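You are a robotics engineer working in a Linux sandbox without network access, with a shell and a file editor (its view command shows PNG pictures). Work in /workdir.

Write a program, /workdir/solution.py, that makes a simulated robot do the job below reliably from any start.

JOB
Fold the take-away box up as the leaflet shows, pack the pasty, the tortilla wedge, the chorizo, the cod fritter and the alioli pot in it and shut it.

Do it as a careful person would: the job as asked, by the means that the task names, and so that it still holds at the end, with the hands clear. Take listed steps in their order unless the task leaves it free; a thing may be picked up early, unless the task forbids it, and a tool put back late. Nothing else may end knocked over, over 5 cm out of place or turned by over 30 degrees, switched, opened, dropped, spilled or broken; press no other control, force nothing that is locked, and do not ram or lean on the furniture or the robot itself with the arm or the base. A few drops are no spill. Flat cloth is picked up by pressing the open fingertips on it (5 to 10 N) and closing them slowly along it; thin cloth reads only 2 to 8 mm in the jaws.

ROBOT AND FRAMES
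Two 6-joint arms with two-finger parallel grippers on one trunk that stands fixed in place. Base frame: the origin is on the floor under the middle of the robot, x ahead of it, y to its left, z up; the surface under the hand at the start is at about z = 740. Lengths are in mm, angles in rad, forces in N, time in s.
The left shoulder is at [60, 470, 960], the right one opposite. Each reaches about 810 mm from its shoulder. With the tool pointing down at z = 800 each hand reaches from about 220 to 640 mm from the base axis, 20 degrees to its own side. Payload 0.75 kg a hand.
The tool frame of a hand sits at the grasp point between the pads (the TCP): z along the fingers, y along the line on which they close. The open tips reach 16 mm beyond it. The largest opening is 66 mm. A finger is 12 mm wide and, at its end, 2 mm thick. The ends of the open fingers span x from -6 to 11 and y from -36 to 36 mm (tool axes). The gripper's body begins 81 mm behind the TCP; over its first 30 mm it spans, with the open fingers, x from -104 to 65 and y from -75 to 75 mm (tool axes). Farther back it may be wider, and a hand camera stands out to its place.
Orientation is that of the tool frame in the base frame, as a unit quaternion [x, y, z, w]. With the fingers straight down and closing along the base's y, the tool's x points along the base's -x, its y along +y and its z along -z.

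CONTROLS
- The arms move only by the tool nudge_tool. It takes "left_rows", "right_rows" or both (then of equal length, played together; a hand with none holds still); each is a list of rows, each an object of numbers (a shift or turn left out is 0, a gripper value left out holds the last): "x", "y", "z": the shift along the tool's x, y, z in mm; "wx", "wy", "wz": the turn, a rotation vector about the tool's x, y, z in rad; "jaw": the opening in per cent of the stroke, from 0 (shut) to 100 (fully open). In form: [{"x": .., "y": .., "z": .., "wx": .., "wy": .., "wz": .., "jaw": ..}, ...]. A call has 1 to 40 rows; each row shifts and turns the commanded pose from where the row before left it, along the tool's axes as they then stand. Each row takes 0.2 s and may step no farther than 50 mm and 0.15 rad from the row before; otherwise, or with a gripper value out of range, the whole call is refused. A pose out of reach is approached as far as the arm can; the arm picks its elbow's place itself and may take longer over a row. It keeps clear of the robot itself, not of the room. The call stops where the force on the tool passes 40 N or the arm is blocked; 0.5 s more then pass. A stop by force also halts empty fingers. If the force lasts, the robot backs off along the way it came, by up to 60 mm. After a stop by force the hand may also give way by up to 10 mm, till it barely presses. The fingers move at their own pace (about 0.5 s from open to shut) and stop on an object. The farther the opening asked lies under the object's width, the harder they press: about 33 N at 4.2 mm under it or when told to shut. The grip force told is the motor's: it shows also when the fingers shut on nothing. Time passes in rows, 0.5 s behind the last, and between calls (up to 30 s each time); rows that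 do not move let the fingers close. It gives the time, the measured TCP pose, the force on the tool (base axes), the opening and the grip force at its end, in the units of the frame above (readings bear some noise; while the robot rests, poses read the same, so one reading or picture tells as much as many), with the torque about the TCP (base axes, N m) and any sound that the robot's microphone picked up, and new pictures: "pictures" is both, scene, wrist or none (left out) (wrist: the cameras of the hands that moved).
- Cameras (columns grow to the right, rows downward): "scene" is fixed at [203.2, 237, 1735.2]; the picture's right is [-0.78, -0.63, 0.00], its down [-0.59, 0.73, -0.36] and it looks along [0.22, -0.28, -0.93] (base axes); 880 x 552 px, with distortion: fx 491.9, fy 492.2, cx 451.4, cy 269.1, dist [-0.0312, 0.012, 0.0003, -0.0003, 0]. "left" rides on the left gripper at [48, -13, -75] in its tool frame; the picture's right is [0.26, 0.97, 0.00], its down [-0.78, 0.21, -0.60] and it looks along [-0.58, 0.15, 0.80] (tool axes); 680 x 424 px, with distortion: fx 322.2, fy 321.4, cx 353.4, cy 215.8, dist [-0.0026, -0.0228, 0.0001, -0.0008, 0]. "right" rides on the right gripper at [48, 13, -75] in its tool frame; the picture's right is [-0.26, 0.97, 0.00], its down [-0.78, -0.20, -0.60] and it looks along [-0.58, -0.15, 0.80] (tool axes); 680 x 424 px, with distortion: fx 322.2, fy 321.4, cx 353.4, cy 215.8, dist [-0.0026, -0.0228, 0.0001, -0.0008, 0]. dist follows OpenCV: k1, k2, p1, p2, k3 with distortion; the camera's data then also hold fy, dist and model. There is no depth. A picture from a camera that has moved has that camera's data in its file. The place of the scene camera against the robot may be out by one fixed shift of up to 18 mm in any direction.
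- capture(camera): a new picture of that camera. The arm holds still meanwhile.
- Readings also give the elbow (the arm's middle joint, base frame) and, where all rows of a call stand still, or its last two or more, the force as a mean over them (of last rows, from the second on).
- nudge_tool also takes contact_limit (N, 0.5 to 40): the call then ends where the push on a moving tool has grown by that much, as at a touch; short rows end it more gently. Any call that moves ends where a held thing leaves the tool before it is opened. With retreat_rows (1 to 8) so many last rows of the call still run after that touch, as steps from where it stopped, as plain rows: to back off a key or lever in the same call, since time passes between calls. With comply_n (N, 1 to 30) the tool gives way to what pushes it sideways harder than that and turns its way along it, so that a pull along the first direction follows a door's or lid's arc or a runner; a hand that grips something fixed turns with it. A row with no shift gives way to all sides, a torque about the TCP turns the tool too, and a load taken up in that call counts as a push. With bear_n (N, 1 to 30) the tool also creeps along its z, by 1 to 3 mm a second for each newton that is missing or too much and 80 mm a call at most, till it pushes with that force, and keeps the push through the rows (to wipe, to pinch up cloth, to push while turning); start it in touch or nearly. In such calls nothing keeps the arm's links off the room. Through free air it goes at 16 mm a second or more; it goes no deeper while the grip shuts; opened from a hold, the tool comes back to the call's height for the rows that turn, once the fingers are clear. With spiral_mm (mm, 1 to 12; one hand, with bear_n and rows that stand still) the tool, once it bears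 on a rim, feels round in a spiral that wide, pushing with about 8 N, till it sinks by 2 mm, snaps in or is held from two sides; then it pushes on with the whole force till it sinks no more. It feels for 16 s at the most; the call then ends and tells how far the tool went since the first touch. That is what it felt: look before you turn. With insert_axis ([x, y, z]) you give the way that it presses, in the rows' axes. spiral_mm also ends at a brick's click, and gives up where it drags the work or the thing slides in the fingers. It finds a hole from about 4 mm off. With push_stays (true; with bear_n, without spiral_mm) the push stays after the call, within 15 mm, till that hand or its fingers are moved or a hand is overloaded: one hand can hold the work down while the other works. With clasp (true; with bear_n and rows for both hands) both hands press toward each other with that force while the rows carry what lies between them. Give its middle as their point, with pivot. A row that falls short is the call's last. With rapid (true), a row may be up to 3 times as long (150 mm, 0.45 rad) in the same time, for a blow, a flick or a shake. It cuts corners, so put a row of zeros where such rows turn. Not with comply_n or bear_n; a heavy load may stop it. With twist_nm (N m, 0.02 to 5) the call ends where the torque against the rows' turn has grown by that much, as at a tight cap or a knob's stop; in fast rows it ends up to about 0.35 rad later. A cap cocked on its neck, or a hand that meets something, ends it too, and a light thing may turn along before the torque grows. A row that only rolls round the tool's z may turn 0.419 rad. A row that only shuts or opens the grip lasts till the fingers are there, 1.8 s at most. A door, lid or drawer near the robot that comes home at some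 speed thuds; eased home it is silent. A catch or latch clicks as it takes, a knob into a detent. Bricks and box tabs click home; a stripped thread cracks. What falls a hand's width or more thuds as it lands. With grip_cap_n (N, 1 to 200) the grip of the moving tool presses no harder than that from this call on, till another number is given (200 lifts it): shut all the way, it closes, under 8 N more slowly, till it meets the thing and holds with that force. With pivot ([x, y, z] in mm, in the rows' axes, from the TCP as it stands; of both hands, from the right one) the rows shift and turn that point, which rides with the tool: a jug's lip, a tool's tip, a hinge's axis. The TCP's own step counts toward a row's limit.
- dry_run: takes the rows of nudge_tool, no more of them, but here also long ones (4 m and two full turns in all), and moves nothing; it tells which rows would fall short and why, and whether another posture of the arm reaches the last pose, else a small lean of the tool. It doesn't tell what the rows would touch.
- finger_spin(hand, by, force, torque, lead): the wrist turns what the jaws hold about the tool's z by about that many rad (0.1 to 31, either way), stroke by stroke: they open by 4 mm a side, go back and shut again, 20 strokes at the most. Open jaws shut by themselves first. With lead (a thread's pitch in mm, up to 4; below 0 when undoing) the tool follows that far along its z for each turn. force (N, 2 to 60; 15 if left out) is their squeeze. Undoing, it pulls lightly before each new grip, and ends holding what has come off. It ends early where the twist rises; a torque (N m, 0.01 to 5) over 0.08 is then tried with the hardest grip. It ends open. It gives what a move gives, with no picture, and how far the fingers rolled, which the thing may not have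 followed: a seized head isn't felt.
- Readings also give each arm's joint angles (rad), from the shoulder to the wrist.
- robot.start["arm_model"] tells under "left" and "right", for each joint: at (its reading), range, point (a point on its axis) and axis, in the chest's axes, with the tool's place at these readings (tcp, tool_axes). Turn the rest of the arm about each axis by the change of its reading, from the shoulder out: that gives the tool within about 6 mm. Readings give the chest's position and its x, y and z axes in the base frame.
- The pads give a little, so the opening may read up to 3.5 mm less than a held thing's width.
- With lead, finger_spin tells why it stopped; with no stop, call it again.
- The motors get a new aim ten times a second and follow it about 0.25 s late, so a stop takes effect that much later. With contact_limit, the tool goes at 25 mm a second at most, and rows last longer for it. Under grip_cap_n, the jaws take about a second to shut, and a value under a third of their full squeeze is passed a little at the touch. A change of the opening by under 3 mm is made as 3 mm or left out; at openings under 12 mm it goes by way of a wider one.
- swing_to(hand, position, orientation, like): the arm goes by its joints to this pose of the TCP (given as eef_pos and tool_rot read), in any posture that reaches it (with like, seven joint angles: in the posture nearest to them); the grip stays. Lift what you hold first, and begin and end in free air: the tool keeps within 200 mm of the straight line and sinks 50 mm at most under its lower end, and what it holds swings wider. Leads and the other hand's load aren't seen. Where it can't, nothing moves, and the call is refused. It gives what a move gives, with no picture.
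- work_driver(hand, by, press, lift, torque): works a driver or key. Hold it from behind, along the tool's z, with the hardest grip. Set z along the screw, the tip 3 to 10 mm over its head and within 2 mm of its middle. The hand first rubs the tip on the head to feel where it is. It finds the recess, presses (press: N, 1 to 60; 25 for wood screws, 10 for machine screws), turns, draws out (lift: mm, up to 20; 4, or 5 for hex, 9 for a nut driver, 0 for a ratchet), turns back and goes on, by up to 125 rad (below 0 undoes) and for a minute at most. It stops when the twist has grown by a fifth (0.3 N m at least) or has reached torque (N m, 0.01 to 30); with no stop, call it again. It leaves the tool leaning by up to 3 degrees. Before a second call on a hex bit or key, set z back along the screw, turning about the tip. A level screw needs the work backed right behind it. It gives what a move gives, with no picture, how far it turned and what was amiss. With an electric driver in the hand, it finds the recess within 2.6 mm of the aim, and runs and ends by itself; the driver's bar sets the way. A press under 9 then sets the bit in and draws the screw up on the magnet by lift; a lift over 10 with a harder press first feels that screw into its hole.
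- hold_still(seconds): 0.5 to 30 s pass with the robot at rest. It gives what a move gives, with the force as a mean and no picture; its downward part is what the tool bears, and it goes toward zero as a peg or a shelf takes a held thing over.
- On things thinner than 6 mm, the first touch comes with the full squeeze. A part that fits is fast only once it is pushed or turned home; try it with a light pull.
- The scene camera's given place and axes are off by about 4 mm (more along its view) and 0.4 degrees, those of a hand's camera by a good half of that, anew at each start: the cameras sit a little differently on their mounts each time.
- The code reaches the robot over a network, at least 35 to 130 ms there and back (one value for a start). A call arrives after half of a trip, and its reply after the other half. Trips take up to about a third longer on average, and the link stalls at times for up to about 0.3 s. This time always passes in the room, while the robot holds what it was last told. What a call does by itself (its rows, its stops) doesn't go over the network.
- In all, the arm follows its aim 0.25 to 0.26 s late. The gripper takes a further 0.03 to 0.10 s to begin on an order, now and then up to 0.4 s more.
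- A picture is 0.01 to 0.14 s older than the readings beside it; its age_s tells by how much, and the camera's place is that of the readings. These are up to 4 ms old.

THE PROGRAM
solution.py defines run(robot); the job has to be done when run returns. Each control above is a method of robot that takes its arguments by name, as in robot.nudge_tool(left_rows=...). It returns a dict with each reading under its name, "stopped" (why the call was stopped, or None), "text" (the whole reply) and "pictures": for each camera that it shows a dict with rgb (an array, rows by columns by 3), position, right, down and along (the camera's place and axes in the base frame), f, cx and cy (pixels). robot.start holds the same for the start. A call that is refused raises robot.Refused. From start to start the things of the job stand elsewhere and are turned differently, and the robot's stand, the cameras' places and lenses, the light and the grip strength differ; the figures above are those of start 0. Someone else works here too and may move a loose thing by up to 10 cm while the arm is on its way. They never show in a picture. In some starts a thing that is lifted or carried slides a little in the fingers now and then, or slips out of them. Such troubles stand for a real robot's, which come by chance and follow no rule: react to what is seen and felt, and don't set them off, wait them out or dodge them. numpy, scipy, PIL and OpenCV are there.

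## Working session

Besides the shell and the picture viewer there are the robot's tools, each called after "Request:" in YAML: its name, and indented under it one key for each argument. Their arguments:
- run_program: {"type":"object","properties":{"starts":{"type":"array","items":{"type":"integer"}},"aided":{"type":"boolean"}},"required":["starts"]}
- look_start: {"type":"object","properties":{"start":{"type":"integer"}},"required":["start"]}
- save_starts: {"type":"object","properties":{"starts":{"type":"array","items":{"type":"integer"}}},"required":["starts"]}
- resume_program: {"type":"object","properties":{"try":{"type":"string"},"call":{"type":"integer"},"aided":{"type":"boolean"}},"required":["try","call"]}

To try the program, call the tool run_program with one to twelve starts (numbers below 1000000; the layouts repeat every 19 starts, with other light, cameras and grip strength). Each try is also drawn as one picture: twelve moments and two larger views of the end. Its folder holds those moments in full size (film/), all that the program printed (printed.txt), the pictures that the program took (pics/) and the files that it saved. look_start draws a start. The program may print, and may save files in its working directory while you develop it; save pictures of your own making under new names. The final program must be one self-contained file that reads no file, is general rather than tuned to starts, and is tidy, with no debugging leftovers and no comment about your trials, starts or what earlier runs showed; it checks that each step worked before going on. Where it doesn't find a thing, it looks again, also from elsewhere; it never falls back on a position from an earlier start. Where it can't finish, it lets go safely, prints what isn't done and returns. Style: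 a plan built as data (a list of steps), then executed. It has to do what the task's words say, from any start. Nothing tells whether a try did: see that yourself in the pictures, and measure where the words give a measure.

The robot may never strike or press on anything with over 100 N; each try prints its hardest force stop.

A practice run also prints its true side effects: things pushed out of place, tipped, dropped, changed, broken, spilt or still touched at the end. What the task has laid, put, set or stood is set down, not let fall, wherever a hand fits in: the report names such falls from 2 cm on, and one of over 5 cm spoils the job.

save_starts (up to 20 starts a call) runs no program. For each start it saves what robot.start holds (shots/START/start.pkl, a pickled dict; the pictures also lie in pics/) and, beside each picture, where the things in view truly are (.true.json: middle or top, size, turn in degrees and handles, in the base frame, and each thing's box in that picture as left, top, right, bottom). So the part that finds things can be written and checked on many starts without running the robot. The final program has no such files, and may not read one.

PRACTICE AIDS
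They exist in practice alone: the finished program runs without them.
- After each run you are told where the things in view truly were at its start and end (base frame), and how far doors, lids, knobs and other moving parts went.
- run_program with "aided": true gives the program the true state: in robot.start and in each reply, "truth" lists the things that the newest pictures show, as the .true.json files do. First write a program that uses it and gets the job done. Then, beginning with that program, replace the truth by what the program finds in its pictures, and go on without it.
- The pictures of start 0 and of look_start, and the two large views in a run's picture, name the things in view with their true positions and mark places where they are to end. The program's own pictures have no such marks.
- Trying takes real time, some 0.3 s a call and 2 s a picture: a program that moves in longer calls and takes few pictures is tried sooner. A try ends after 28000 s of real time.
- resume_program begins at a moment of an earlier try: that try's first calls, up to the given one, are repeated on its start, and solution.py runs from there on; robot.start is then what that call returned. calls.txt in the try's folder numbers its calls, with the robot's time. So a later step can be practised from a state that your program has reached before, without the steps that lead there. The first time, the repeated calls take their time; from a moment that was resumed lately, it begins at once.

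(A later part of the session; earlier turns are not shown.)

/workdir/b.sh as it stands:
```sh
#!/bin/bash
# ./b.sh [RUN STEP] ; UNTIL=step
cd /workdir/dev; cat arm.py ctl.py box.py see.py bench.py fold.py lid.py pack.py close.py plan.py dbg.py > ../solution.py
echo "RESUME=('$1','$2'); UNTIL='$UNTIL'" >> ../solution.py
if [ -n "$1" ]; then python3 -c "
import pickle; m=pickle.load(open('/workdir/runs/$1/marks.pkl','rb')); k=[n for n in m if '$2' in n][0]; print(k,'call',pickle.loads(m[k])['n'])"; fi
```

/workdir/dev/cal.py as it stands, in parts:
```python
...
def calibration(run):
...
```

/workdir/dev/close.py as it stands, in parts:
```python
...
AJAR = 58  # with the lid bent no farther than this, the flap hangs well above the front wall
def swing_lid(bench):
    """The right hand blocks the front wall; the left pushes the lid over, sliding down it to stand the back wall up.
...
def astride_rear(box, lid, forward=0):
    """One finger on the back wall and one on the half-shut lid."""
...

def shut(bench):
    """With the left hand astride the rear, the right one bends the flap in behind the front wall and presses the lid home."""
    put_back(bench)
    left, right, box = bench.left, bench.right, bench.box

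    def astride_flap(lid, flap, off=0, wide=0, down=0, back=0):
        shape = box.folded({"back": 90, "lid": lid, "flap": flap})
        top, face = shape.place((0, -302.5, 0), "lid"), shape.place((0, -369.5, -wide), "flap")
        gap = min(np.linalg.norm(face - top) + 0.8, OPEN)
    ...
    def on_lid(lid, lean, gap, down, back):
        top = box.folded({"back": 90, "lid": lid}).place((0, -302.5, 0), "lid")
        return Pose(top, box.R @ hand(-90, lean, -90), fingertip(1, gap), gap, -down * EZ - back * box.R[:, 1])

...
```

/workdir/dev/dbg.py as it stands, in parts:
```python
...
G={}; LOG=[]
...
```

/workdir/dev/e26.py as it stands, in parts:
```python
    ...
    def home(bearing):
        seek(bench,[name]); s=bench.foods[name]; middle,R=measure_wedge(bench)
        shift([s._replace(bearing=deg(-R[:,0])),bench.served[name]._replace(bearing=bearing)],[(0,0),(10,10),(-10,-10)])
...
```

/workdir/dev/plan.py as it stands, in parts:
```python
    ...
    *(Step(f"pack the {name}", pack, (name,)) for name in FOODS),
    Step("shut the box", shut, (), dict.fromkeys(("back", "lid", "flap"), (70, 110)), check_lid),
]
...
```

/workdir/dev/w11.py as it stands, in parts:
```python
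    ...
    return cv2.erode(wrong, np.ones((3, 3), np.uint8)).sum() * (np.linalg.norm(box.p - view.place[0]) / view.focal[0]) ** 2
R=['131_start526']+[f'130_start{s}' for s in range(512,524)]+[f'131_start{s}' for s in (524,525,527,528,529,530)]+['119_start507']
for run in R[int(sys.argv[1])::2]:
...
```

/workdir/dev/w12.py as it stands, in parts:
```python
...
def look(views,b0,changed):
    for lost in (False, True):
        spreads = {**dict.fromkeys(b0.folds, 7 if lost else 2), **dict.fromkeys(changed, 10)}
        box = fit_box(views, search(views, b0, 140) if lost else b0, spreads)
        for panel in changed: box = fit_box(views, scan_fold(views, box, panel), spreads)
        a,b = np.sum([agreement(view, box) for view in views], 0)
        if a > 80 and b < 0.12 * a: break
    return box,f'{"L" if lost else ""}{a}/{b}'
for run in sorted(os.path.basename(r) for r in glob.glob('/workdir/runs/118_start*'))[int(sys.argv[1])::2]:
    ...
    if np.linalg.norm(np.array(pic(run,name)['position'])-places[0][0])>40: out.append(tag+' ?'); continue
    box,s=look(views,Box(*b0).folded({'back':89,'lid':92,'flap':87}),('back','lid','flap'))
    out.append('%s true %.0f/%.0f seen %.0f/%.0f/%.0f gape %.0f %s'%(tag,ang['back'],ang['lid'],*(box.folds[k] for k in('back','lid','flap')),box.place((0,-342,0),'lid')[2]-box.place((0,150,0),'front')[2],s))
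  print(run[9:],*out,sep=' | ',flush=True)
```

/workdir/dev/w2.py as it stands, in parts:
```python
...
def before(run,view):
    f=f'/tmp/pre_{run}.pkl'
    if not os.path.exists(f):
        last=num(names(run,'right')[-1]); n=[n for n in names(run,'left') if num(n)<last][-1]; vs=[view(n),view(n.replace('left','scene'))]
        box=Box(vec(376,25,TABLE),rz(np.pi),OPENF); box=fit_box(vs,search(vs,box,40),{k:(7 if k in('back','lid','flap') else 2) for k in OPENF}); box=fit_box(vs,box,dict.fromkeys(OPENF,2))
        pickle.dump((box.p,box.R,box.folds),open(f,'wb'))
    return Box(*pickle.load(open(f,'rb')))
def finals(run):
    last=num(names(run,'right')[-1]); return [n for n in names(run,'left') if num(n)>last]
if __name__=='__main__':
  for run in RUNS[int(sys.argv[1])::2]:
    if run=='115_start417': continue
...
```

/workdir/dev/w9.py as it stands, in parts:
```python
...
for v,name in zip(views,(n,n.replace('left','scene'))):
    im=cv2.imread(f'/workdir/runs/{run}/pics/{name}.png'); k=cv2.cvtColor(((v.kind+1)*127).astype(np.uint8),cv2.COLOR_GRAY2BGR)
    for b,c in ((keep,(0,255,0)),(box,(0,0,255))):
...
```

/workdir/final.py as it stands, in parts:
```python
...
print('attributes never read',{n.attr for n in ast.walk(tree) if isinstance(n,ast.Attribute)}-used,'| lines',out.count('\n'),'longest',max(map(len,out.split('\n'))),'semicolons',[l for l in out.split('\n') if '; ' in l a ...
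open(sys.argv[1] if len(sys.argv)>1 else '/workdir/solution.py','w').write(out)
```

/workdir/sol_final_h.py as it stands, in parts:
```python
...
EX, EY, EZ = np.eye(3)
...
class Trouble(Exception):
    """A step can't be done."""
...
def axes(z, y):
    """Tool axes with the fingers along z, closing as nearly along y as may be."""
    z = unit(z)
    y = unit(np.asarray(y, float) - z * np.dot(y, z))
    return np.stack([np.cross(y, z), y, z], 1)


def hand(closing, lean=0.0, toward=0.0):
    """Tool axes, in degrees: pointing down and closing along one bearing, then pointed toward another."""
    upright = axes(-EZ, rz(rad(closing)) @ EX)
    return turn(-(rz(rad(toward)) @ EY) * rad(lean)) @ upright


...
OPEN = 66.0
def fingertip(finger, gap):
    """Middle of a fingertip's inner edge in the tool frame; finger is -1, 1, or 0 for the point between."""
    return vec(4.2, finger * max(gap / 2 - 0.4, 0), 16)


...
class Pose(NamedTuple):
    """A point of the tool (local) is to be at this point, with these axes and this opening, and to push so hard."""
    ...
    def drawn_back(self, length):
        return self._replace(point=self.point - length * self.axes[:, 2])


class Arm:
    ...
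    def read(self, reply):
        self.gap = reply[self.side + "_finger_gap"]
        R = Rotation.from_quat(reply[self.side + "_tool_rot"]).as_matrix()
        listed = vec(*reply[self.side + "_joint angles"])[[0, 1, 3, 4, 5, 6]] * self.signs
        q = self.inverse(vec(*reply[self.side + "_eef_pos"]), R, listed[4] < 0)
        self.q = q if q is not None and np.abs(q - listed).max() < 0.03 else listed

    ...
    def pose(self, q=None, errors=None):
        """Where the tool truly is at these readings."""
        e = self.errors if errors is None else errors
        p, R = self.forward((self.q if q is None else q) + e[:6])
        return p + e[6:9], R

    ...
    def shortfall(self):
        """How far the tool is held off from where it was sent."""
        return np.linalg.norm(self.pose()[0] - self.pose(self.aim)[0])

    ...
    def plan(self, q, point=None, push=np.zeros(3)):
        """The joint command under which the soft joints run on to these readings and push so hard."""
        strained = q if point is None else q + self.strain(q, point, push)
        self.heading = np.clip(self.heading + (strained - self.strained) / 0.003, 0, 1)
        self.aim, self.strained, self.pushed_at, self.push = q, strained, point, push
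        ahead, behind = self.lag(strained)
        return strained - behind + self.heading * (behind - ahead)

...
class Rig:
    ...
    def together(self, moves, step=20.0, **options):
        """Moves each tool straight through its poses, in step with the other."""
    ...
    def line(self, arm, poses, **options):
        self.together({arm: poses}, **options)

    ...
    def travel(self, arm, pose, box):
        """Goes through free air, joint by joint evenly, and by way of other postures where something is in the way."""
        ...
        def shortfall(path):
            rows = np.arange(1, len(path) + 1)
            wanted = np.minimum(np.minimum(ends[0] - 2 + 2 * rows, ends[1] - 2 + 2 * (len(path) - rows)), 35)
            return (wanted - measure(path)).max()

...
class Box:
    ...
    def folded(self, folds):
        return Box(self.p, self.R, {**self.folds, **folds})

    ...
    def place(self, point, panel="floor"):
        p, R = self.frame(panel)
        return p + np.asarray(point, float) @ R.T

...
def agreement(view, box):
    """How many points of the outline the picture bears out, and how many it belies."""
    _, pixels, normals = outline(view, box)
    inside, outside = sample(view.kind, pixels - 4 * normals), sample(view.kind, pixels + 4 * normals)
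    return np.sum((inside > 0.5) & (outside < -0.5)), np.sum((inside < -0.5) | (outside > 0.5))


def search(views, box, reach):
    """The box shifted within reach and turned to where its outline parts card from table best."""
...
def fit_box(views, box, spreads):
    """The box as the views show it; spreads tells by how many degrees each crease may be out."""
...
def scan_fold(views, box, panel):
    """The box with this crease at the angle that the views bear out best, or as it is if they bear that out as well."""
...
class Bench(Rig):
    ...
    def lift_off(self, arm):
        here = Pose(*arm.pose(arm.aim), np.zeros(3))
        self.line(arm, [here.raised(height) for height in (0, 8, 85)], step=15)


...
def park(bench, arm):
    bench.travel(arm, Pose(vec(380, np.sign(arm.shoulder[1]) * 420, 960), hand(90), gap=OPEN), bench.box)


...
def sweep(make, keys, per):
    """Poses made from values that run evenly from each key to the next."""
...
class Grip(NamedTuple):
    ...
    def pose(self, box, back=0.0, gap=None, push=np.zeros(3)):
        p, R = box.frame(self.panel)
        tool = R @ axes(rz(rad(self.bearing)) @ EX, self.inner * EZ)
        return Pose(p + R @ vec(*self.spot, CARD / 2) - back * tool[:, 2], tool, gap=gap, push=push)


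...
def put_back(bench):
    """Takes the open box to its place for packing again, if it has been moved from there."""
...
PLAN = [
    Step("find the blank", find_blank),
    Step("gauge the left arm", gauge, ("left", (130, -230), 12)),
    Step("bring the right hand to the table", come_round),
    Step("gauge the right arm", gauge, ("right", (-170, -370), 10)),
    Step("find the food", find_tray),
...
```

```bash
cd /workdir; python3 - <<'E'
import re
s=open('dev/close.py').read()
a=s.index('def shut(bench):')
s=s[:a]+'''def on_lid(box, lid, lean, gap, down, back):
    """One fingertip on the lid, near its front edge."""
    top = box.folded({"back": 90, "lid": lid}).place((0, -302.5, 0), "lid")
    return Pose(top, box.R @ hand(-90, lean, -90), fingertip(1, gap), gap, -down * EZ - back * box.R[:, 1])


def tuck_in(bench):
    """With the left hand astride the rear, the right one bends the flap in behind the front wall and presses the lid home."""
    put_back(bench)
    left, right, box = bench.left, bench.right, bench.box

    def astride_flap(box, lid, flap, off=0, wide=0, down=0, back=0):
        shape = box.folded({"back": 90, "lid": lid, "flap": flap})
        top, face = shape.place((0, -302.5, 0), "lid"), shape.place((0, -369.5, -wide), "flap")
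        gap = min(np.linalg.norm(face - top) + 0.8, OPEN)
        R = axes(np.cross(face - top, box.R[:, 0]), top - face)
        return Pose(top - off * R[:, 2], R, fingertip(1, gap), gap, -down * EZ - back * box.R[:, 1])

    def follow(make, keys, per, rear):
        for k in range(len(keys) - 1):
            poses = sweep(lambda *values: make(box, *values), keys[k:k + 2], per)
            backing = [astride_rear(box, *values) for values in np.linspace(*rear[k:k + 2], len(poses) + 1)[1:]]
            bench.together({right: poses, left: backing}, loose=True); say(str(keys[k + 1]), right)
            if right.shortfall() > 13:
                raise Trouble("the flap has caught on the front wall")

    swing_lid(bench)
    bend = np.clip(box.folds["flap"], 62, 76)
    tuck = [(62, bend, 42, 10, 0, 0), (65, bend, 0, 10, 0, 0), (69, 76, 0, 4, 1, 0), (71, 110, 0, 0, 2, 5),
            (78, 110, 0, 0, 2, 5), (81.5, 106, 0, 0, 2, 5)]
    # The hand rolls round its upper fingertip and opens little by little, so that the lid can't spring up meanwhile.
    press = [(81.5, 30, 44, 2, 5), (82, 17, 44, 3, 2), (85, 4, OPEN, 4, 0), (90, 4, OPEN, 4, 0), (90, 4, OPEN, 15, 0)]
    bench.travel(right, astride_flap(box, *tuck[0]), box.folded({"back": 90, "lid": 62}))
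    follow(astride_flap, tuck, (2, 5, 10, 5, 2, 2), [(AJAR, 0)] * 3 + [(60, 5), (65, 5), (66, 5)])
    follow(on_lid, press, (1.5, 3, 3.5, 4, 3), [(66, 5), (66, 2)] + [(66, 0)] * 3)
    for arm in (left, right):
        here = Pose(*arm.pose(arm.aim), np.zeros(3))
        bench.line(arm, [here.drawn_back(length) for length in (0, 10, 90)], step=15); say('off', arm)


def shut(bench):
    """A lid springs wide open unless its flap is in the box, so one that is found nearly down needs only pressing home."""
    if bench.box.folds["back"] + bench.box.folds["lid"] < 155:
        tuck_in(bench)
    else:
        bench.press(bench.right, on_lid(bench.box, 90, 4, OPEN, 0, 0), 15); say('pressed', bench.right)
        bench.lift_off(bench.right)
    bench.box = bench.box.folded({"back": 89, "lid": 92, "flap": 87})
    bench.vantage = 360, 160, 45  # low down, where the slope of the lid shows
    park(bench, bench.right)


def check_lid(box):
    """The outline of the shut box tells the height of the lid's front edge far better than the angle of either crease."""
    gape = box.place((0, -342, 0), "lid")[2] - box.place((0, 150, 0), "front")[2]
    if gape > 18:
        raise Trouble(f"the lid gapes by {gape:.0f} mm")
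'''
open('dev/close.py','w').write(s)
p=open('dev/plan.py').read()
p=p.replace('dict.fromkeys(("back", "lid", "flap"), (70, 110)), check_lid','{"back": (70, 110), "lid": (70, 110)}, check_lid')
open('dev/plan.py','w').write(p)
E
cat > dev/w14.py <<'E'
import sys
exec(open('w2.py').read().split("if __name__=='__main__':\n  for")[0])
def look(views,b0,changed):
    for lost in (False, True):
        spreads = {**dict.fromkeys(b0.folds, 7 if lost else 2), **dict.fromkeys(changed, 10)}
        box = fit_box(views, search(views, b0, 140) if lost else b0, spreads)
        for panel in changed: box = fit_box(views, scan_fold(views, box, panel), spreads)
        a,b = np.sum([agreement(view, box) for view in views], 0)
        if a > 80 and b < 0.12 * a: break
    return box,f'{"L" if lost else ""}{a}/{b}'
R=['142_start773','131_start526','142_start545','142_start754','142_start617']+[f'130_start{s}' for s in range(512,524)]+[f'131_start{s}' for s in (524,525,527,528,529,530)]+['119_start507']
for run in R[int(sys.argv[1])::2]:
    view=calibration(run); pre=before(run,view); out=[]
    F=finals(run); F=[f for f in F if os.path.exists(f'/workdir/runs/{run}/pics/'+f.replace('left','scene')+'.png')] or F
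    for n in (F if '773' in run else F[:2]):
        views=[view(n),view(n.replace('left','scene'))]
        box,s=look(views,pre.folded({'back':89,'lid':92,'flap':87}),('back','lid'))
        out.append(n[:3]+' %.0f/%.0f'%(box.folds['back'],box.folds['lid'])+' gape %.0f '%(box.place((0,-342,0),'lid')[2]-box.place((0,150,0),'front')[2])+s)
    print(run[9:],*out,sep=' | ',flush=True)
E
cd dev; sed -i "s/,('back','lid','flap'))$/,('back','lid'))/" w12.py; time (python3 w14.py 0 & python3 w14.py 1; wait; python3 w12.py 0 & python3 w12.py 1; wait)
```

```text
526 | 447 90/88 gape 9 243/21 | 461 90/88 gape 6 236/24
754 | 455 88/91 gape 7 267/0
512 | 478 93/92 gape -15 406/3
514 | 467 92/92 gape -12 249/7
516 | 496 91/92 gape -10 267/0
773 | 475 87/92 gape 6 247/26 | 489 87/92 gape 6 248/26 | 515 86/91 gape 11 237/26 | 541 86/90 gape 14 232/26 | 567 86/89 gape 18 L243/47 | 593 86/87 gape 26 218/9
518 | 458 90/92 gape -5 323/3
520 | 468 93/92 gape -15 333/10
522 | 451 87/93 gape 1 L298/59 | 453 90/92 gape -4 204/0
524 | 463 88/91 gape 4 366/3
527 | 482 90/89 gape 5 283/0
529 | 458 88/91 gape 6 332/3
507 | 479 87/92 gape 6 276/1
545 | 457 87/91 gape 7 252/12
617 | 511 88/92 gape 1 L253/52 | 513 90/92 gape -5 243/0
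513 | 485 93/86 gape 5 392/8
515 | 452 87/93 gape 0 L293/68
517 | 472 87/91 gape 6 248/0
519 | 471 86/93 gape 3 L283/48 | 473 86/91 gape 10 247/13
521 | 456 88/91 gape 4 285/0
523 | 451 83/94 gape 9 291/9
525 | 456 88/90 gape 6 339/1
528 | 448 87/93 gape -1 L169/64 | 450 90/92 gape -6 145/4
530 | 511 89/92 gape -3 283/0
417 | ajar true 50/43 seen 47/47/87 gape 179 305/9 | shut true 87/93 seen 85/94/87 gape 5 280/0
415 | ajar true 51/45 seen 54/42/84 gape 182 L317/5 | shut true 87/92 seen 92/92/87 gape -13 352/5
421 | ajar true 50/44 seen 53/41/85 gape 182 235/5 | shut true 87/92 seen 87/93/87 gape 1 294/33
422 | ajar true 51/45 seen 11/87/92 gape 151 L332/57 | shut true 88/94 seen 84/94/87 gape 7 L337/60
424 | ajar true 52/45 seen 53/44/86 gape 181 229/11 | shut true 87/92 seen 88/91/87 gape 4 281/25
426 | ajar true 51/45 seen 52/45/85 gape 181 314/8 | shut true 87/93 seen 89/90/87 gape 4 343/2
425 | ajar true 52/45 seen 48/49/74 gape 178 L333/5 | shut true 87/93 seen 85/93/87 gape 6 325/1
428 | ajar true 51/46 seen 48/49/74 gape 178 L336/5 | shut true 87/93 seen 87/91/87 gape 7 335/2
427 | ajar true 51/46 seen 27/70/81 gape 165 L246/54 | shut true 88/94 seen 85/94/87 gape 3 243/8
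429 | ajar true 51/44 seen 50/45/86 gape 180 309/11 | shut true 87/93 seen 90/89/87 gape 4 344/2
real	1m1.017s
user	1m32.061s
sys	0m0.750s
```

```bash
cd /workdir
./b.sh 118_start427 shut; python3 - <<'E'
s=open('/workdir/dev/close.py').read()
t=s[s.index('def tuck_in'):s.index('def shut')].replace('def tuck_in','def half').replace("follow(on_lid, press,","follow(on_lid, press[:2] + [(83, 4, 50, 2, 0)],")
open('/workdir/solution.py','a').write(t+'''
whole=tuck_in
def tuck_in(bench):
    if 'staged' in G: return whole(bench)
    G['staged']=1; half(bench); print('staged',*['%.0f'%G['spy'].ang[k] for k in ('back','lid','flap')])
def again(bench):
    print('before second',*['%.0f'%G['spy'].ang[k] for k in ('back','lid','flap')]); shut(bench)
PLAN.append(PLAN[-1]._replace(name='again',do=again))
''')
E
```

```text
shut the box call 388
```

Request:
resume_program:
  try: "118_start427"
  call: 388
  aided: true

```text
start 427: the program ran to its end; ended at 1235 s after 60 calls; force stops 0; side effects: none; picture: runs/143_start427/film.png
truly, at the start (base frame, mm): take-away box middle [500.0, 295.0, 741.0], turned 180.0 degrees; pasty middle [378.0, -205.0, 754.0], turned -86.0 degrees; take-away box inside top [500.0, 293.0, 743.0], turned 180.0 degrees; tortilla wedge middle [440.0, -205.0, 757.0], turned -90.0 degrees; chorizo middle [502.0, -205.0, 756.0], turned -96.0 degrees; cod fritter middle [560.0, -205.0, 758.0], turned -82.0 degrees; alioli pot middle [622.0, -205.0, 759.0], turned -90.0 degrees; take-away box right back ear middle [380.0, 169.0, 741.0], turned to 0.0 degrees (shut 90.0, open 0.0); take-away box right lid wing middle [389.0, 45.0, 741.0], turned to 0.0 degrees (shut 90.0, open 0.0); black order tray middle [500.0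, -205.0, 746.0], turned -90.0 degrees; take-away box back wall middle [500.0, 169.0, 741.0], turned to -0.0 degrees (shut 90.0, open 0.0); take-away box lid flap middle [500.0, -68.0, 741.0], turned to 0.0 degrees (shut 90.0, open 0.0); take-away box lid middle [500.0, 48.0, 741.0], turned to 0.0 degrees (shut 90.0, open 0.0); take-away box right side middle [379.0, 295.0, 741.0], turned to 0.0 degrees (shut 90.0, open 0.0); take-away box left lid wing middle [611.0, 45.0, 741.0], turned to 0.0 degrees (shut 90.0, open 0.0); take-away box left back ear middle [620.0, 169.0, 741.0], turned to 0.0 degrees (shut 90.0, open 0.0)
truly, at the end (base frame, mm): take-away box middle [381.0, 20.0, 741.0], turned -1.0 degrees; take-away box inside top [381.0, 22.0, 743.0], turned -1.0 degrees; take-away box left side middle [284.0, 22.0, 766.0], turned to 89.5 degrees (shut 90.0, open 0.0); take-away box left lid wing middle [290.0, 27.0, 767.0], turned to 94.2 degrees (shut 90.0, open 0.0); take-away box lid middle [381.0, 27.0, 786.0], turned to 94.3 degrees (shut 90.0, open 0.0); take-away box back wall middle [383.0, 123.0, 766.0], turned to 87.6 degrees (shut 90.0, open 0.0); take-away box wall top middle [378.0, -78.0, 790.0], turned to 80.8 degrees (shut 90.0, open 0.0); take-away box lid flap middle [378.0, -70.0, 763.0], turned to 85.5 degrees (shut 90.0, open 0.0); take-away box inner wall middle [378.0, -74.0, 767.0], turned to 98.3 degrees (shut 90.0, open 0.0); take-away box front wall middle [378.0, -82.0, 766.0], turned to 89.5 degrees (shut 90.0, open 0.0); take-away box right lid wing middle [471.0, 23.0, 767.0], turned to 94.0 degrees (shut 90.0, open 0.0); black order tray middle [499.0, -205.0, 746.0], turned -90.0 degrees; take-away box right side middle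 [477.0, 18.0, 766.0], turned to 89.5 degrees (shut 90.0, open 0.0)
truly, parts that move: take-away box right back ear turns from 90 (shut) to 0 (open) degrees: 0 at the start, -7.6 to 155.4 on the way, 89.3 at the end; take-away box right lid wing turns from 90 (shut) to 0 (open) degrees: 0 at the start, 0 to 158.9 on the way, 94 at the end; take-away box back wall turns from 90 (shut) to 0 (open) degrees: -0 at the start, -0 to 90.5 on the way, 87.6 at the end; take-away box lid flap turns from 90 (shut) to 0 (open) degrees: 0 at the start, -9.6 to 135.5 on the way, 85.5 at the end; take-away box lid turns from 90 (shut) to 0 (open) degrees: 0 at the start, 0 to 94.3 on the way, 94.3 at the end; take-away box right side turns from 90 (shut) to 0 (open) degrees: 0 at the start, 0 to 139.5 on the way, 89.5 at the end; take-away box left lid wing turns from 90 (shut) to 0 (open) degrees: 0 at the start, 0 to 159.1 on the way, 94.2 at the end; take-away box left back ear turns from 90 (shut) to 0 (open) degrees: 0 at the start, -0.9 to 149.5 on the way, 89.4 at the end
staged 87 87 90
Trying to shut the box: the lid gapes by 22 mm.
shut the box | the lid gapes by 22 mm;
before second 88 93 87
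ALL DONE
real 168 s
```

```bash
cd /workdir; python3 final.py && cp solution.py sol_final_i.py; diff sol_final_h.py solution.py | grep -c '^[<>]'; python3 -c "import ast;ast.parse(open('solution.py').read())"; grep -n "pickle\|truth\|open(" solution.py; md5sum solution.py
```

```text
undefined set() unused {'run'}
attributes never read set() | lines 2030 longest 137 semicolons ['fit first tells how each arm truly stands against its readings. PLAN, at the end, lists the steps; each is checked,', '    The origin is the middle of the floor; y points to the front wall and x to the far side.', '    The fresh crease is stiff and needs a deep grip; a shallow one then leaves the hand room to fold it all the way.']
37
d1728e989e2c47cf11846a85b32e21f8  solution.py
```

Request:
run_program:
  starts: [546,547,548,549,550,551,552,553,554,555,556,564]
  aided: false

```text
start 546: the program ran to its end; ended at 1174 s after 423 calls; force stops 0; side effects: none; picture: runs/144_start546/film.png
truly, at the start (base frame, mm): take-away box middle [438.0, 315.0, 741.0], turned 177.0 degrees; pasty middle [278.0, -205.0, 754.0], turned -86.0 degrees; take-away box inside top [438.0, 313.0, 743.0], turned 177.0 degrees; tortilla wedge middle [340.0, -205.0, 757.0], turned -90.0 degrees; chorizo middle [402.0, -205.0, 756.0], turned -96.0 degrees; cod fritter middle [460.0, -205.0, 758.0], turned -82.0 degrees; alioli pot middle [522.0, -205.0, 759.0], turned -90.0 degrees; take-away box right back ear middle [311.0, 196.0, 741.0], turned to 0.0 degrees (shut 90.0, open 0.0); take-away box right lid wing middle [313.0, 72.0, 741.0], turned to 0.0 degrees (shut 90.0, open 0.0); take-away box back wall middle [431.0, 189.0, 741.0], turned to -0.0 degrees (shut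 90.0, open 0.0); take-away box lid middle [424.0, 69.0, 741.0], turned to 0.0 degrees (shut 90.0, open 0.0); take-away box right side middle [317.0, 321.0, 741.0], turned to 0.0 degrees (shut 90.0, open 0.0); black order tray middle [400.0, -205.0, 746.0], turned -90.0 degrees; take-away box lid flap middle [418.0, -47.0, 741.0], turned to 0.0 degrees (shut 90.0, open 0.0); take-away box left lid wing middle [535.0, 59.0, 741.0], turned to 0.0 degrees (shut 90.0, open 0.0); take-away box left back ear middle [551.0, 183.0, 741.0], turned to 0.0 degrees (shut 90.0, open 0.0)
truly, at the end (base frame, mm): take-away box left lid wing middle [279.0, 26.0, 770.0], turned to 95.3 degrees (shut 90.0, open 0.0); take-away box left side middle [272.0, 22.0, 766.0], turned to 89.5 degrees (shut 90.0, open 0.0); take-away box lid middle [369.0, 26.0, 789.0], turned to 92.8 degrees (shut 90.0, open 0.0); take-away box back wall middle [373.0, 121.0, 766.0], turned to 87.4 degrees (shut 90.0, open 0.0); burger press plunger middle [560.0, -620.0, 1042.0], slid to -0.0 (shut 0.0, open 85.0); take-away box wall top middle [365.0, -80.0, 790.0], turned to 82.3 degrees (shut 90.0, open 0.0); take-away box lid flap middle [366.0, -71.0, 769.0], turned to 86.9 degrees (shut 90.0, open 0.0); take-away box inner wall middle [366.0, -76.0, 767.0], turned to 96.8 degrees (shut 90.0, open 0.0); take-away box front wall middle [365.0, -83.0, 766.0], turned to 89.5 degrees (shut 90.0, open 0.0); black order tray middle [399.0, -205.0, 746.0], turned -90.0 degrees; take-away box right lid wing middle [461.0, 19.0, 770.0], turned to 91.2 degrees (shut 90.0, open 0.0); take-away box right side middle [466.0, 15.0, 766.0], turned to 89.5 degrees (shut 90.0, open 0.0); mince ball middle [535.0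, -789.0, 893.0], turned -90.0 degrees; side plate middle [555.0, -815.0, 874.0], turned -90.0 degrees; fork drawer middle [369.0, -803.0, 736.0], slid to 0.0 (shut 0.0, open 352.0)
truly, parts that move: take-away box right back ear turns from 90 (shut) to 0 (open) degrees: 0 at the start, -7.2 to 150.7 on the way, 89.4 at the end; take-away box right lid wing turns from 90 (shut) to 0 (open) degrees: 0 at the start, 0 to 158.3 on the way, 91.2 at the end; take-away box back wall turns from 90 (shut) to 0 (open) degrees: -0 at the start, -0.6 to 90.5 on the way, 87.4 at the end; take-away box lid turns from 90 (shut) to 0 (open) degrees: 0 at the start, 0 to 92.8 on the way, 92.8 at the end; take-away box right side turns from 90 (shut) to 0 (open) degrees: 0 at the start, 0 to 139.4 on the way, 89.5 at the end; take-away box lid flap turns from 90 (shut) to 0 (open) degrees: 0 at the start, -9.1 to 136.6 on the way, 86.9 at the end; take-away box left lid wing turns from 90 (shut) to 0 (open) degrees: 0 at the start, 0 to 161.4 on the way, 95.3 at the end; take-away box left back ear turns from 90 (shut) to 0 (open) degrees: 0 at the start, -0.9 to 145.8 on the way, 89.4 at the end
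The box is folded, packed and shut.

start 547: the program ran to its end; ended at 1159 s after 423 calls; force stops 0; side effects: none; picture: runs/144_start547/film.png
truly, at the start (base frame, mm): take-away box middle [536.0, 232.0, 741.0], turned 171.0 degrees; pasty middle [378.0, -305.0, 754.0], turned -86.0 degrees; take-away box inside top [536.0, 230.0, 743.0], turned 171.0 degrees; tortilla wedge middle [440.0, -305.0, 757.0], turned -90.0 degrees; chorizo middle [502.0, -305.0, 756.0], turned -96.0 degrees; cod fritter middle [560.0, -305.0, 758.0], turned -82.0 degrees; alioli pot middle [622.0, -305.0, 759.0], turned -90.0 degrees; black order tray middle [500.0, -305.0, 746.0], turned -90.0 degrees; take-away box right back ear middle [398.0, 126.0, 741.0], turned to 0.0 degrees (shut 90.0, open 0.0); take-away box right lid wing middle [389.0, 1.0, 741.0], turned to 0.0 degrees (shut 90.0, open 0.0); take-away box lid flap middle [482.0, -127.0, 741.0], turned to 0.0 degrees (shut 90.0, open 0.0); take-away box lid middle [499.0, -12.0, 741.0], turned to 0.0 degrees (shut 90.0, open 0.0); take-away box back wall middle [517.0, 107.0, 741.0], turned to -0.0 degrees (shut 90.0, open 0.0); take-away box right side middle [417.0, 250.0, 741.0], turned to 0.0 degrees (shut 90.0, open 0.0); take-away box left lid wing middle [608.0, -32.0, 741.0], turned to 0.0 degrees (shut 90.0, open 0.0); take-away box left back ear middle [636.0, 90.0, 741.0], turned to 0.0 degrees (shut 90.0, open 0.0)
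truly, at the end (base frame, mm): take-away box middle [381.0, 25.0, 741.0], turned -1.0 degrees; take-away box inside top [381.0, 27.0, 743.0], turned -1.0 degrees; take-away box left lid wing middle [290.0, 31.0, 769.0], turned to 95.4 degrees (shut 90.0, open 0.0); take-away box left side middle [284.0, 27.0, 766.0], turned to 89.5 degrees (shut 90.0, open 0.0); take-away box lid middle [381.0, 32.0, 788.0], turned to 93.3 degrees (shut 90.0, open 0.0); take-away box back wall middle [383.0, 128.0, 766.0], turned to 87.7 degrees (shut 90.0, open 0.0); black order tray middle [499.0, -305.0, 746.0], turned -90.0 degrees; take-away box wall top middle [378.0, -73.0, 790.0], turned to 81.1 degrees (shut 90.0, open 0.0); take-away box lid flap middle [378.0, -65.0, 766.0], turned to 86.5 degrees (shut 90.0, open 0.0); take-away box inner wall middle [378.0, -70.0, 767.0], turned to 98.0 degrees (shut 90.0, open 0.0); take-away box front wall middle [378.0, -77.0, 766.0], turned to 89.5 degrees (shut 90.0, open 0.0); take-away box right lid wing middle [471.0, 27.0, 769.0], turned to 93.7 degrees (shut 90.0, open 0.0); take-away box right side middle [477.0, 23.0, 766.0], turned to 89.5 degrees (shut 90.0, open 0.0); burger press plunger middle [660.0, -720.0, 1042.0], slid to -0.0 (shut 0.0, open 85.0)
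truly, parts that move: take-away box right back ear turns from 90 (shut) to 0 (open) degrees: 0 at the start, -8.6 to 154.9 on the way, 89.4 at the end; take-away box right lid wing turns from 90 (shut) to 0 (open) degrees: 0 at the start, 0 to 157.3 on the way, 93.7 at the end; take-away box lid flap turns from 90 (shut) to 0 (open) degrees: 0 at the start, -9.7 to 135.9 on the way, 86.5 at the end; take-away box lid turns from 90 (shut) to 0 (open) degrees: 0 at the start, 0 to 93.3 on the way, 93.3 at the end; take-away box back wall turns from 90 (shut) to 0 (open) degrees: -0 at the start, -0.6 to 90.5 on the way, 87.7 at the end; take-away box right side turns from 90 (shut) to 0 (open) degrees: 0 at the start, 0 to 140 on the way, 89.5 at the end; take-away box left lid wing turns from 90 (shut) to 0 (open) degrees: 0 at the start, 0 to 161.7 on the way, 95.4 at the end; take-away box left back ear turns from 90 (shut) to 0 (open) degrees: 0 at the start, -0.9 to 146.1 on the way, 89.4 at the end
The box is folded, packed and shut.

start 548: the program ran to its end; ended at 1190 s after 426 calls; force stops 0; side effects: none; picture: runs/144_start548/film.png
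truly, at the start (base frame, mm): take-away box middle [420.0, 213.0, 741.0], turned 169.0 degrees; pasty middle [278.0, -305.0, 754.0], turned -86.0 degrees; take-away box inside top [419.0, 212.0, 743.0], turned 169.0 degrees; tortilla wedge middle [340.0, -305.0, 757.0], turned -90.0 degrees; chorizo middle [402.0, -305.0, 756.0], turned -96.0 degrees; cod fritter middle [460.0, -305.0, 758.0], turned -82.0 degrees; alioli pot middle [522.0, -305.0, 759.0], turned -90.0 degrees; black order tray middle [400.0, -305.0, 746.0], turned -90.0 degrees; take-away box right back ear middle [278.0, 113.0, 741.0], turned to 0.0 degrees (shut 90.0, open 0.0); take-away box right lid wing middle [265.0, -11.0, 741.0], turned to 0.0 degrees (shut 90.0, open 0.0); take-away box lid flap middle [353.0, -143.0, 741.0], turned to 0.0 degrees (shut 90.0, open 0.0); take-away box back wall middle [396.0, 90.0, 741.0], turned to -0.0 degrees (shut 90.0, open 0.0); take-away box lid middle [374.0, -29.0, 741.0], turned to 0.0 degrees (shut 90.0, open 0.0); take-away box right side middle [301.0, 236.0, 741.0], turned to 0.0 degrees (shut 90.0, open 0.0); take-away box left lid wing middle [483.0, -52.0, 741.0], turned to 0.0 degrees (shut 90.0, open 0.0); take-away box left back ear middle [515.0, 68.0, 741.0], turned to 0.0 degrees (shut 90.0, open 0.0)
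truly, at the end (base frame, mm): take-away box left lid wing middle [285.0, 25.0, 770.0], turned to 91.6 degrees (shut 90.0, open 0.0); take-away box left side middle [280.0, 21.0, 766.0], turned to 89.5 degrees (shut 90.0, open 0.0); take-away box lid middle [377.0, 26.0, 789.0], turned to 92.9 degrees (shut 90.0, open 0.0); take-away box back wall middle [379.0, 121.0, 766.0], turned to 87.4 degrees (shut 90.0, open 0.0); black order tray middle [408.0, -303.0, 746.0], turned -90.0 degrees; take-away box wall top middle [374.0, -80.0, 790.0], turned to 80.9 degrees (shut 90.0, open 0.0); take-away box inner wall middle [374.0, -76.0, 767.0], turned to 98.1 degrees (shut 90.0, open 0.0); take-away box front wall middle [374.0, -83.0, 766.0], turned to 89.5 degrees (shut 90.0, open 0.0); take-away box right lid wing middle [469.0, 20.0, 770.0], turned to 89.6 degrees (shut 90.0, open 0.0); take-away box right side middle [473.0, 16.0, 766.0], turned to 89.5 degrees (shut 90.0, open 0.0)
truly, parts that move: take-away box right back ear turns from 90 (shut) to 0 (open) degrees: 0 at the start, -7.6 to 150.5 on the way, 89.4 at the end; take-away box right lid wing turns from 90 (shut) to 0 (open) degrees: 0 at the start, 0 to 155.9 on the way, 89.6 at the end; take-away box lid flap turns from 90 (shut) to 0 (open) degrees: 0 at the start, -9.6 to 137.1 on the way, 86.8 at the end; take-away box back wall turns from 90 (shut) to 0 (open) degrees: -0 at the start, -0.1 to 90.5 on the way, 87.4 at the end; take-away box lid turns from 90 (shut) to 0 (open) degrees: 0 at the start, 0 to 92.9 on the way, 92.9 at the end; take-away box right side turns from 90 (shut) to 0 (open) degrees: 0 at the start, 0 to 139.6 on the way, 89.5 at the end; take-away box left lid wing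 turns from 90 (shut) to 0 (open) degrees: 0 at the start, 0 to 160.2 on the way, 91.6 at the end; take-away box left back ear turns from 90 (shut) to 0 (open) degrees: 0 at the start, -1 to 146 on the way, 89.4 at the end
The box is folded, packed and shut.

start 549: the program ran to its end; ended at 1243 s after 465 calls; force stops 0; side effects: none; picture: runs/144_start549/film.png
truly, at the start (base frame, mm): take-away box middle [506.0, 209.0, 741.0], turned -179.0 degrees; pasty middle [328.0, -305.0, 754.0], turned -86.0 degrees; take-away box inside top [506.0, 208.0, 743.0], turned -179.0 degrees; tortilla wedge middle [390.0, -305.0, 757.0], turned -90.0 degrees; chorizo middle [452.0, -305.0, 756.0], turned -96.0 degrees; cod fritter middle [510.0, -305.0, 758.0], turned -82.0 degrees; alioli pot middle [572.0, -305.0, 759.0], turned -90.0 degrees; black order tray middle [450.0, -305.0, 746.0], turned -90.0 degrees; take-away box lid flap middle [511.0, -153.0, 741.0], turned to 0.0 degrees (shut 90.0, open 0.0); take-away box right back ear middle [387.0, 83.0, 741.0], turned to 0.0 degrees (shut 90.0, open 0.0); take-away box right lid wing middle [399.0, -41.0, 741.0], turned to 0.0 degrees (shut 90.0, open 0.0); take-away box right side middle [386.0, 208.0, 741.0], turned to 0.0 degrees (shut 90.0, open 0.0); take-away box back wall middle [508.0, 84.0, 741.0], turned to -0.0 degrees (shut 90.0, open 0.0); take-away box lid middle [509.0, -37.0, 741.0], turned to 0.0 degrees (shut 90.0, open 0.0); take-away box right front ear middle [384.0, 335.0, 741.0], turned to -0.0 degrees (shut 90.0, open 0.0); take-away box left back ear middle [628.0, 86.0, 741.0], turned to 0.0 degrees (shut 90.0, open 0.0)
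truly, at the end (base frame, mm): take-away box middle [372.0, 18.0, 741.0], turned -2.0 degrees; take-away box inside top [372.0, 20.0, 743.0], turned -2.0 degrees; take-away box left lid wing middle [282.0, 26.0, 770.0], turned to 95.7 degrees (shut 90.0, open 0.0); take-away box left side middle [275.0, 22.0, 766.0], turned to 89.5 degrees (shut 90.0, open 0.0); take-away box lid middle [372.0, 25.0, 788.0], turned to 93.2 degrees (shut 90.0, open 0.0); take-away box back wall middle [376.0, 120.0, 766.0], turned to 87.4 degrees (shut 90.0, open 0.0); black order tray middle [450.0, -305.0, 746.0], turned -90.0 degrees; take-away box wall top middle [368.0, -81.0, 790.0], turned to 81.0 degrees (shut 90.0, open 0.0); take-away box inner wall middle [368.0, -77.0, 767.0], turned to 98.0 degrees (shut 90.0, open 0.0); take-away box front wall middle [368.0, -84.0, 766.0], turned to 89.5 degrees (shut 90.0, open 0.0); take-away box right lid wing middle [464.0, 18.0, 769.0], turned to 89.8 degrees (shut 90.0, open 0.0); take-away box right side middle [469.0, 14.0, 766.0], turned to 89.5 degrees (shut 90.0, open 0.0)
truly, parts that move: take-away box lid flap turns from 90 (shut) to 0 (open) degrees: 0 at the start, -9.4 to 136 on the way, 86.5 at the end; take-away box right back ear turns from 90 (shut) to 0 (open) degrees: 0 at the start, -8.3 to 150.5 on the way, 89.4 at the end; take-away box right lid wing turns from 90 (shut) to 0 (open) degrees: 0 at the start, 0 to 156 on the way, 89.8 at the end; take-away box right side turns from 90 (shut) to 0 (open) degrees: 0 at the start, 0 to 139.9 on the way, 89.5 at the end; take-away box back wall turns from 90 (shut) to 0 (open) degrees: -0 at the start, -0.6 to 90.5 on the way, 87.4 at the end; take-away box lid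 turns from 90 (shut) to 0 (open) degrees: 0 at the start, 0 to 93.2 on the way, 93.2 at the end; take-away box right front ear turns from 90 (shut) to 0 (open) degrees: -0 at the start, -8 to 154.6 on the way, 89.6 at the end; take-away box left back ear turns from 90 (shut) to 0 (open) degrees: 0 at the start, -1 to 146.2 on the way, 89.4 at the end
Trying to roll the front wall over the ears: the liner is wedged in the jaws.
Trying to pack the chorizo: the chorizo is no longer under the hand.
The box is folded, packed and shut.

start 550: the program ran to its end; ended at 1164 s after 425 calls; force stops 0; side effects: none; picture: runs/144_start550/film.png
truly, at the start (base frame, mm): take-away box middle [491.0, 247.0, 741.0], turned -178.0 degrees; pasty middle [328.0, -255.0, 754.0], turned -86.0 degrees; take-away box inside top [491.0, 246.0, 743.0], turned -178.0 degrees; tortilla wedge middle [390.0, -255.0, 757.0], turned -90.0 degrees; chorizo middle [452.0, -255.0, 756.0], turned -96.0 degrees; cod fritter middle [510.0, -255.0, 758.0], turned -82.0 degrees; alioli pot middle [572.0, -255.0, 759.0], turned -90.0 degrees; take-away box right lid wing middle [387.0, -5.0, 741.0], turned to 0.0 degrees (shut 90.0, open 0.0); take-away box right back ear middle [374.0, 119.0, 741.0], turned to 0.0 degrees (shut 90.0, open 0.0); take-away box lid middle [498.0, 1.0, 741.0], turned to 0.0 degrees (shut 90.0, open 0.0); take-away box back wall middle [495.0, 122.0, 741.0], turned to -0.0 degrees (shut 90.0, open 0.0); take-away box right side middle [371.0, 244.0, 741.0], turned to 0.0 degrees (shut 90.0, open 0.0); black order tray middle [450.0, -255.0, 746.0], turned -90.0 degrees; take-away box lid flap middle [501.0, -115.0, 741.0], turned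 to 0.0 degrees (shut 90.0, open 0.0); take-away box left lid wing middle [609.0, 1.0, 741.0], turned to 0.0 degrees (shut 90.0, open 0.0); take-away box left back ear middle [615.0, 126.0, 741.0], turned to 0.0 degrees (shut 90.0, open 0.0)
truly, at the end (base frame, mm): take-away box middle [371.0, 18.0, 741.0], turned -2.0 degrees; take-away box inside top [371.0, 20.0, 743.0], turned -2.0 degrees; take-away box left lid wing middle [279.0, 25.0, 767.0], turned to 91.1 degrees (shut 90.0, open 0.0); take-away box left side middle [274.0, 22.0, 766.0], turned to 89.5 degrees (shut 90.0, open 0.0); take-away box lid middle [371.0, 25.0, 786.0], turned to 94.1 degrees (shut 90.0, open 0.0); take-away box back wall middle [374.0, 121.0, 766.0], turned to 87.9 degrees (shut 90.0, open 0.0); take-away box wall top middle [368.0, -80.0, 790.0], turned to 81.6 degrees (shut 90.0, open 0.0); black order tray middle [449.0, -255.0, 746.0], turned -90.0 degrees; take-away box lid flap middle [368.0, -72.0, 763.0], turned to 85.8 degrees (shut 90.0, open 0.0); take-away box inner wall middle [368.0, -76.0, 767.0], turned to 97.5 degrees (shut 90.0, open 0.0); take-away box front wall middle [367.0, -83.0, 766.0], turned to 89.5 degrees (shut 90.0, open 0.0); take-away box right side middle [467.0, 15.0, 766.0], turned to 89.5 degrees (shut 90.0, open 0.0)
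truly, parts that move: take-away box right lid wing turns from 90 (shut) to 0 (open) degrees: 0 at the start, 0 to 162.2 on the way, 95.5 at the end; take-away box right back ear turns from 90 (shut) to 0 (open) degrees: 0 at the start, -5.1 to 152.3 on the way, 90 at the end; take-away box lid turns from 90 (shut) to 0 (open) degrees: 0 at the start, 0 to 94.1 on the way, 94.1 at the end; take-away box back wall turns from 90 (shut) to 0 (open) degrees: -0 at the start, -0.7 to 90.5 on the way, 87.9 at the end; take-away box right side turns from 90 (shut) to 0 (open) degrees: 0 at the start, 0 to 137.9 on the way, 89.5 at the end; take-away box lid flap turns from 90 (shut) to 0 (open) degrees: 0 at the start, -8.8 to 135.8 on the way, 85.8 at the end; take-away box left lid wing turns from 90 (shut) to 0 (open) degrees: 0 at the start, 0 to 159 on the way, 91.1 at the end; take-away box left back ear turns from 90 (shut) to 0 (open) degrees: 0 at the start, -0.9 to 148.9 on the way, 90.1 at the end
The box is folded, packed and shut.

start 551: the program ran to its end; ended at 1143 s after 428 calls; force stops 0; side effects: none; picture: runs/144_start551/film.png
truly, at the start (base frame, mm): take-away box middle [458.0, 229.0, 741.0], turned 180.0 degrees; pasty middle [328.0, -305.0, 754.0], turned -86.0 degrees; take-away box inside top [458.0, 227.0, 743.0], turned 180.0 degrees; tortilla wedge middle [390.0, -305.0, 757.0], turned -90.0 degrees; chorizo middle [452.0, -305.0, 756.0], turned -96.0 degrees; cod fritter middle [510.0, -305.0, 758.0], turned -82.0 degrees; alioli pot middle [572.0, -305.0, 759.0], turned -90.0 degrees; black order tray middle [450.0, -305.0, 746.0], turned -90.0 degrees; take-away box right back ear middle [338.0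, 104.0, 741.0], turned to 0.0 degrees (shut 90.0, open 0.0); take-away box right lid wing middle [347.0, -20.0, 741.0], turned to 0.0 degrees (shut 90.0, open 0.0); take-away box back wall middle [458.0, 103.0, 741.0], turned to -0.0 degrees (shut 90.0, open 0.0); take-away box lid middle [458.0, -17.0, 741.0], turned to 0.0 degrees (shut 90.0, open 0.0); take-away box lid flap middle [458.0, -133.0, 741.0], turned to 0.0 degrees (shut 90.0, open 0.0); take-away box right side middle [338.0, 229.0, 741.0], turned to 0.0 degrees (shut 90.0, open 0.0); take-away box left lid wing middle [569.0, -21.0, 741.0], turned to 0.0 degrees (shut 90.0, open 0.0); take-away box left back ear middle [579.0, 104.0, 741.0], turned to 0.0 degrees (shut 90.0, open 0.0)
truly, at the end (base frame, mm): take-away box middle [378.0, 23.0, 741.0], turned -1.0 degrees; take-away box inside top [378.0, 25.0, 743.0], turned -1.0 degrees; take-away box left lid wing middle [288.0, 30.0, 768.0], turned to 94.3 degrees (shut 90.0, open 0.0); take-away box left side middle [281.0, 26.0, 766.0], turned to 89.5 degrees (shut 90.0, open 0.0); take-away box lid middle [378.0, 30.0, 787.0], turned to 93.8 degrees (shut 90.0, open 0.0); take-away box back wall middle [381.0, 126.0, 766.0], turned to 87.5 degrees (shut 90.0, open 0.0); black order tray middle [450.0, -305.0, 746.0], turned -90.0 degrees; take-away box wall top middle [375.0, -75.0, 790.0], turned to 82.5 degrees (shut 90.0, open 0.0); take-away box lid flap middle [376.0, -67.0, 766.0], turned to 85.9 degrees (shut 90.0, open 0.0); take-away box inner wall middle [376.0, -72.0, 767.0], turned to 96.5 degrees (shut 90.0, open 0.0); take-away box front wall middle [375.0, -79.0, 766.0], turned to 89.4 degrees (shut 90.0, open 0.0); take-away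 box right lid wing middle [469.0, 25.0, 768.0], turned to 91.8 degrees (shut 90.0, open 0.0); take-away box right side middle [475.0, 21.0, 766.0], turned to 89.5 degrees (shut 90.0, open 0.0)
truly, parts that move: take-away box right back ear turns from 90 (shut) to 0 (open) degrees: 0 at the start, -9.3 to 151.2 on the way, 89.4 at the end; take-away box right lid wing turns from 90 (shut) to 0 (open) degrees: 0 at the start, 0 to 161.2 on the way, 91.8 at the end; take-away box back wall turns from 90 (shut) to 0 (open) degrees: -0 at the start, -0.1 to 90.5 on the way, 87.5 at the end; take-away box lid turns from 90 (shut) to 0 (open) degrees: 0 at the start, 0 to 93.8 on the way, 93.8 at the end; take-away box lid flap turns from 90 (shut) to 0 (open) degrees: 0 at the start, -10.9 to 136.4 on the way, 85.9 at the end; take-away box right side turns from 90 (shut) to 0 (open) degrees: 0 at the start, 0 to 140.4 on the way, 89.5 at the end; take-away box left lid wing turns from 90 (shut) to 0 (open) degrees: 0 at the start, 0 to 159.7 on the way, 94.3 at the end; take-away box left back ear turns from 90 (shut) to 0 (open) degrees: 0 at the start, -0.9 to 145.6 on the way, 89.4 at the end
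The box is folded, packed and shut.

start 552: the program ran to its end; ended at 1264 s after 484 calls; force stops 0; side effects: none; picture: runs/144_start552/film.png
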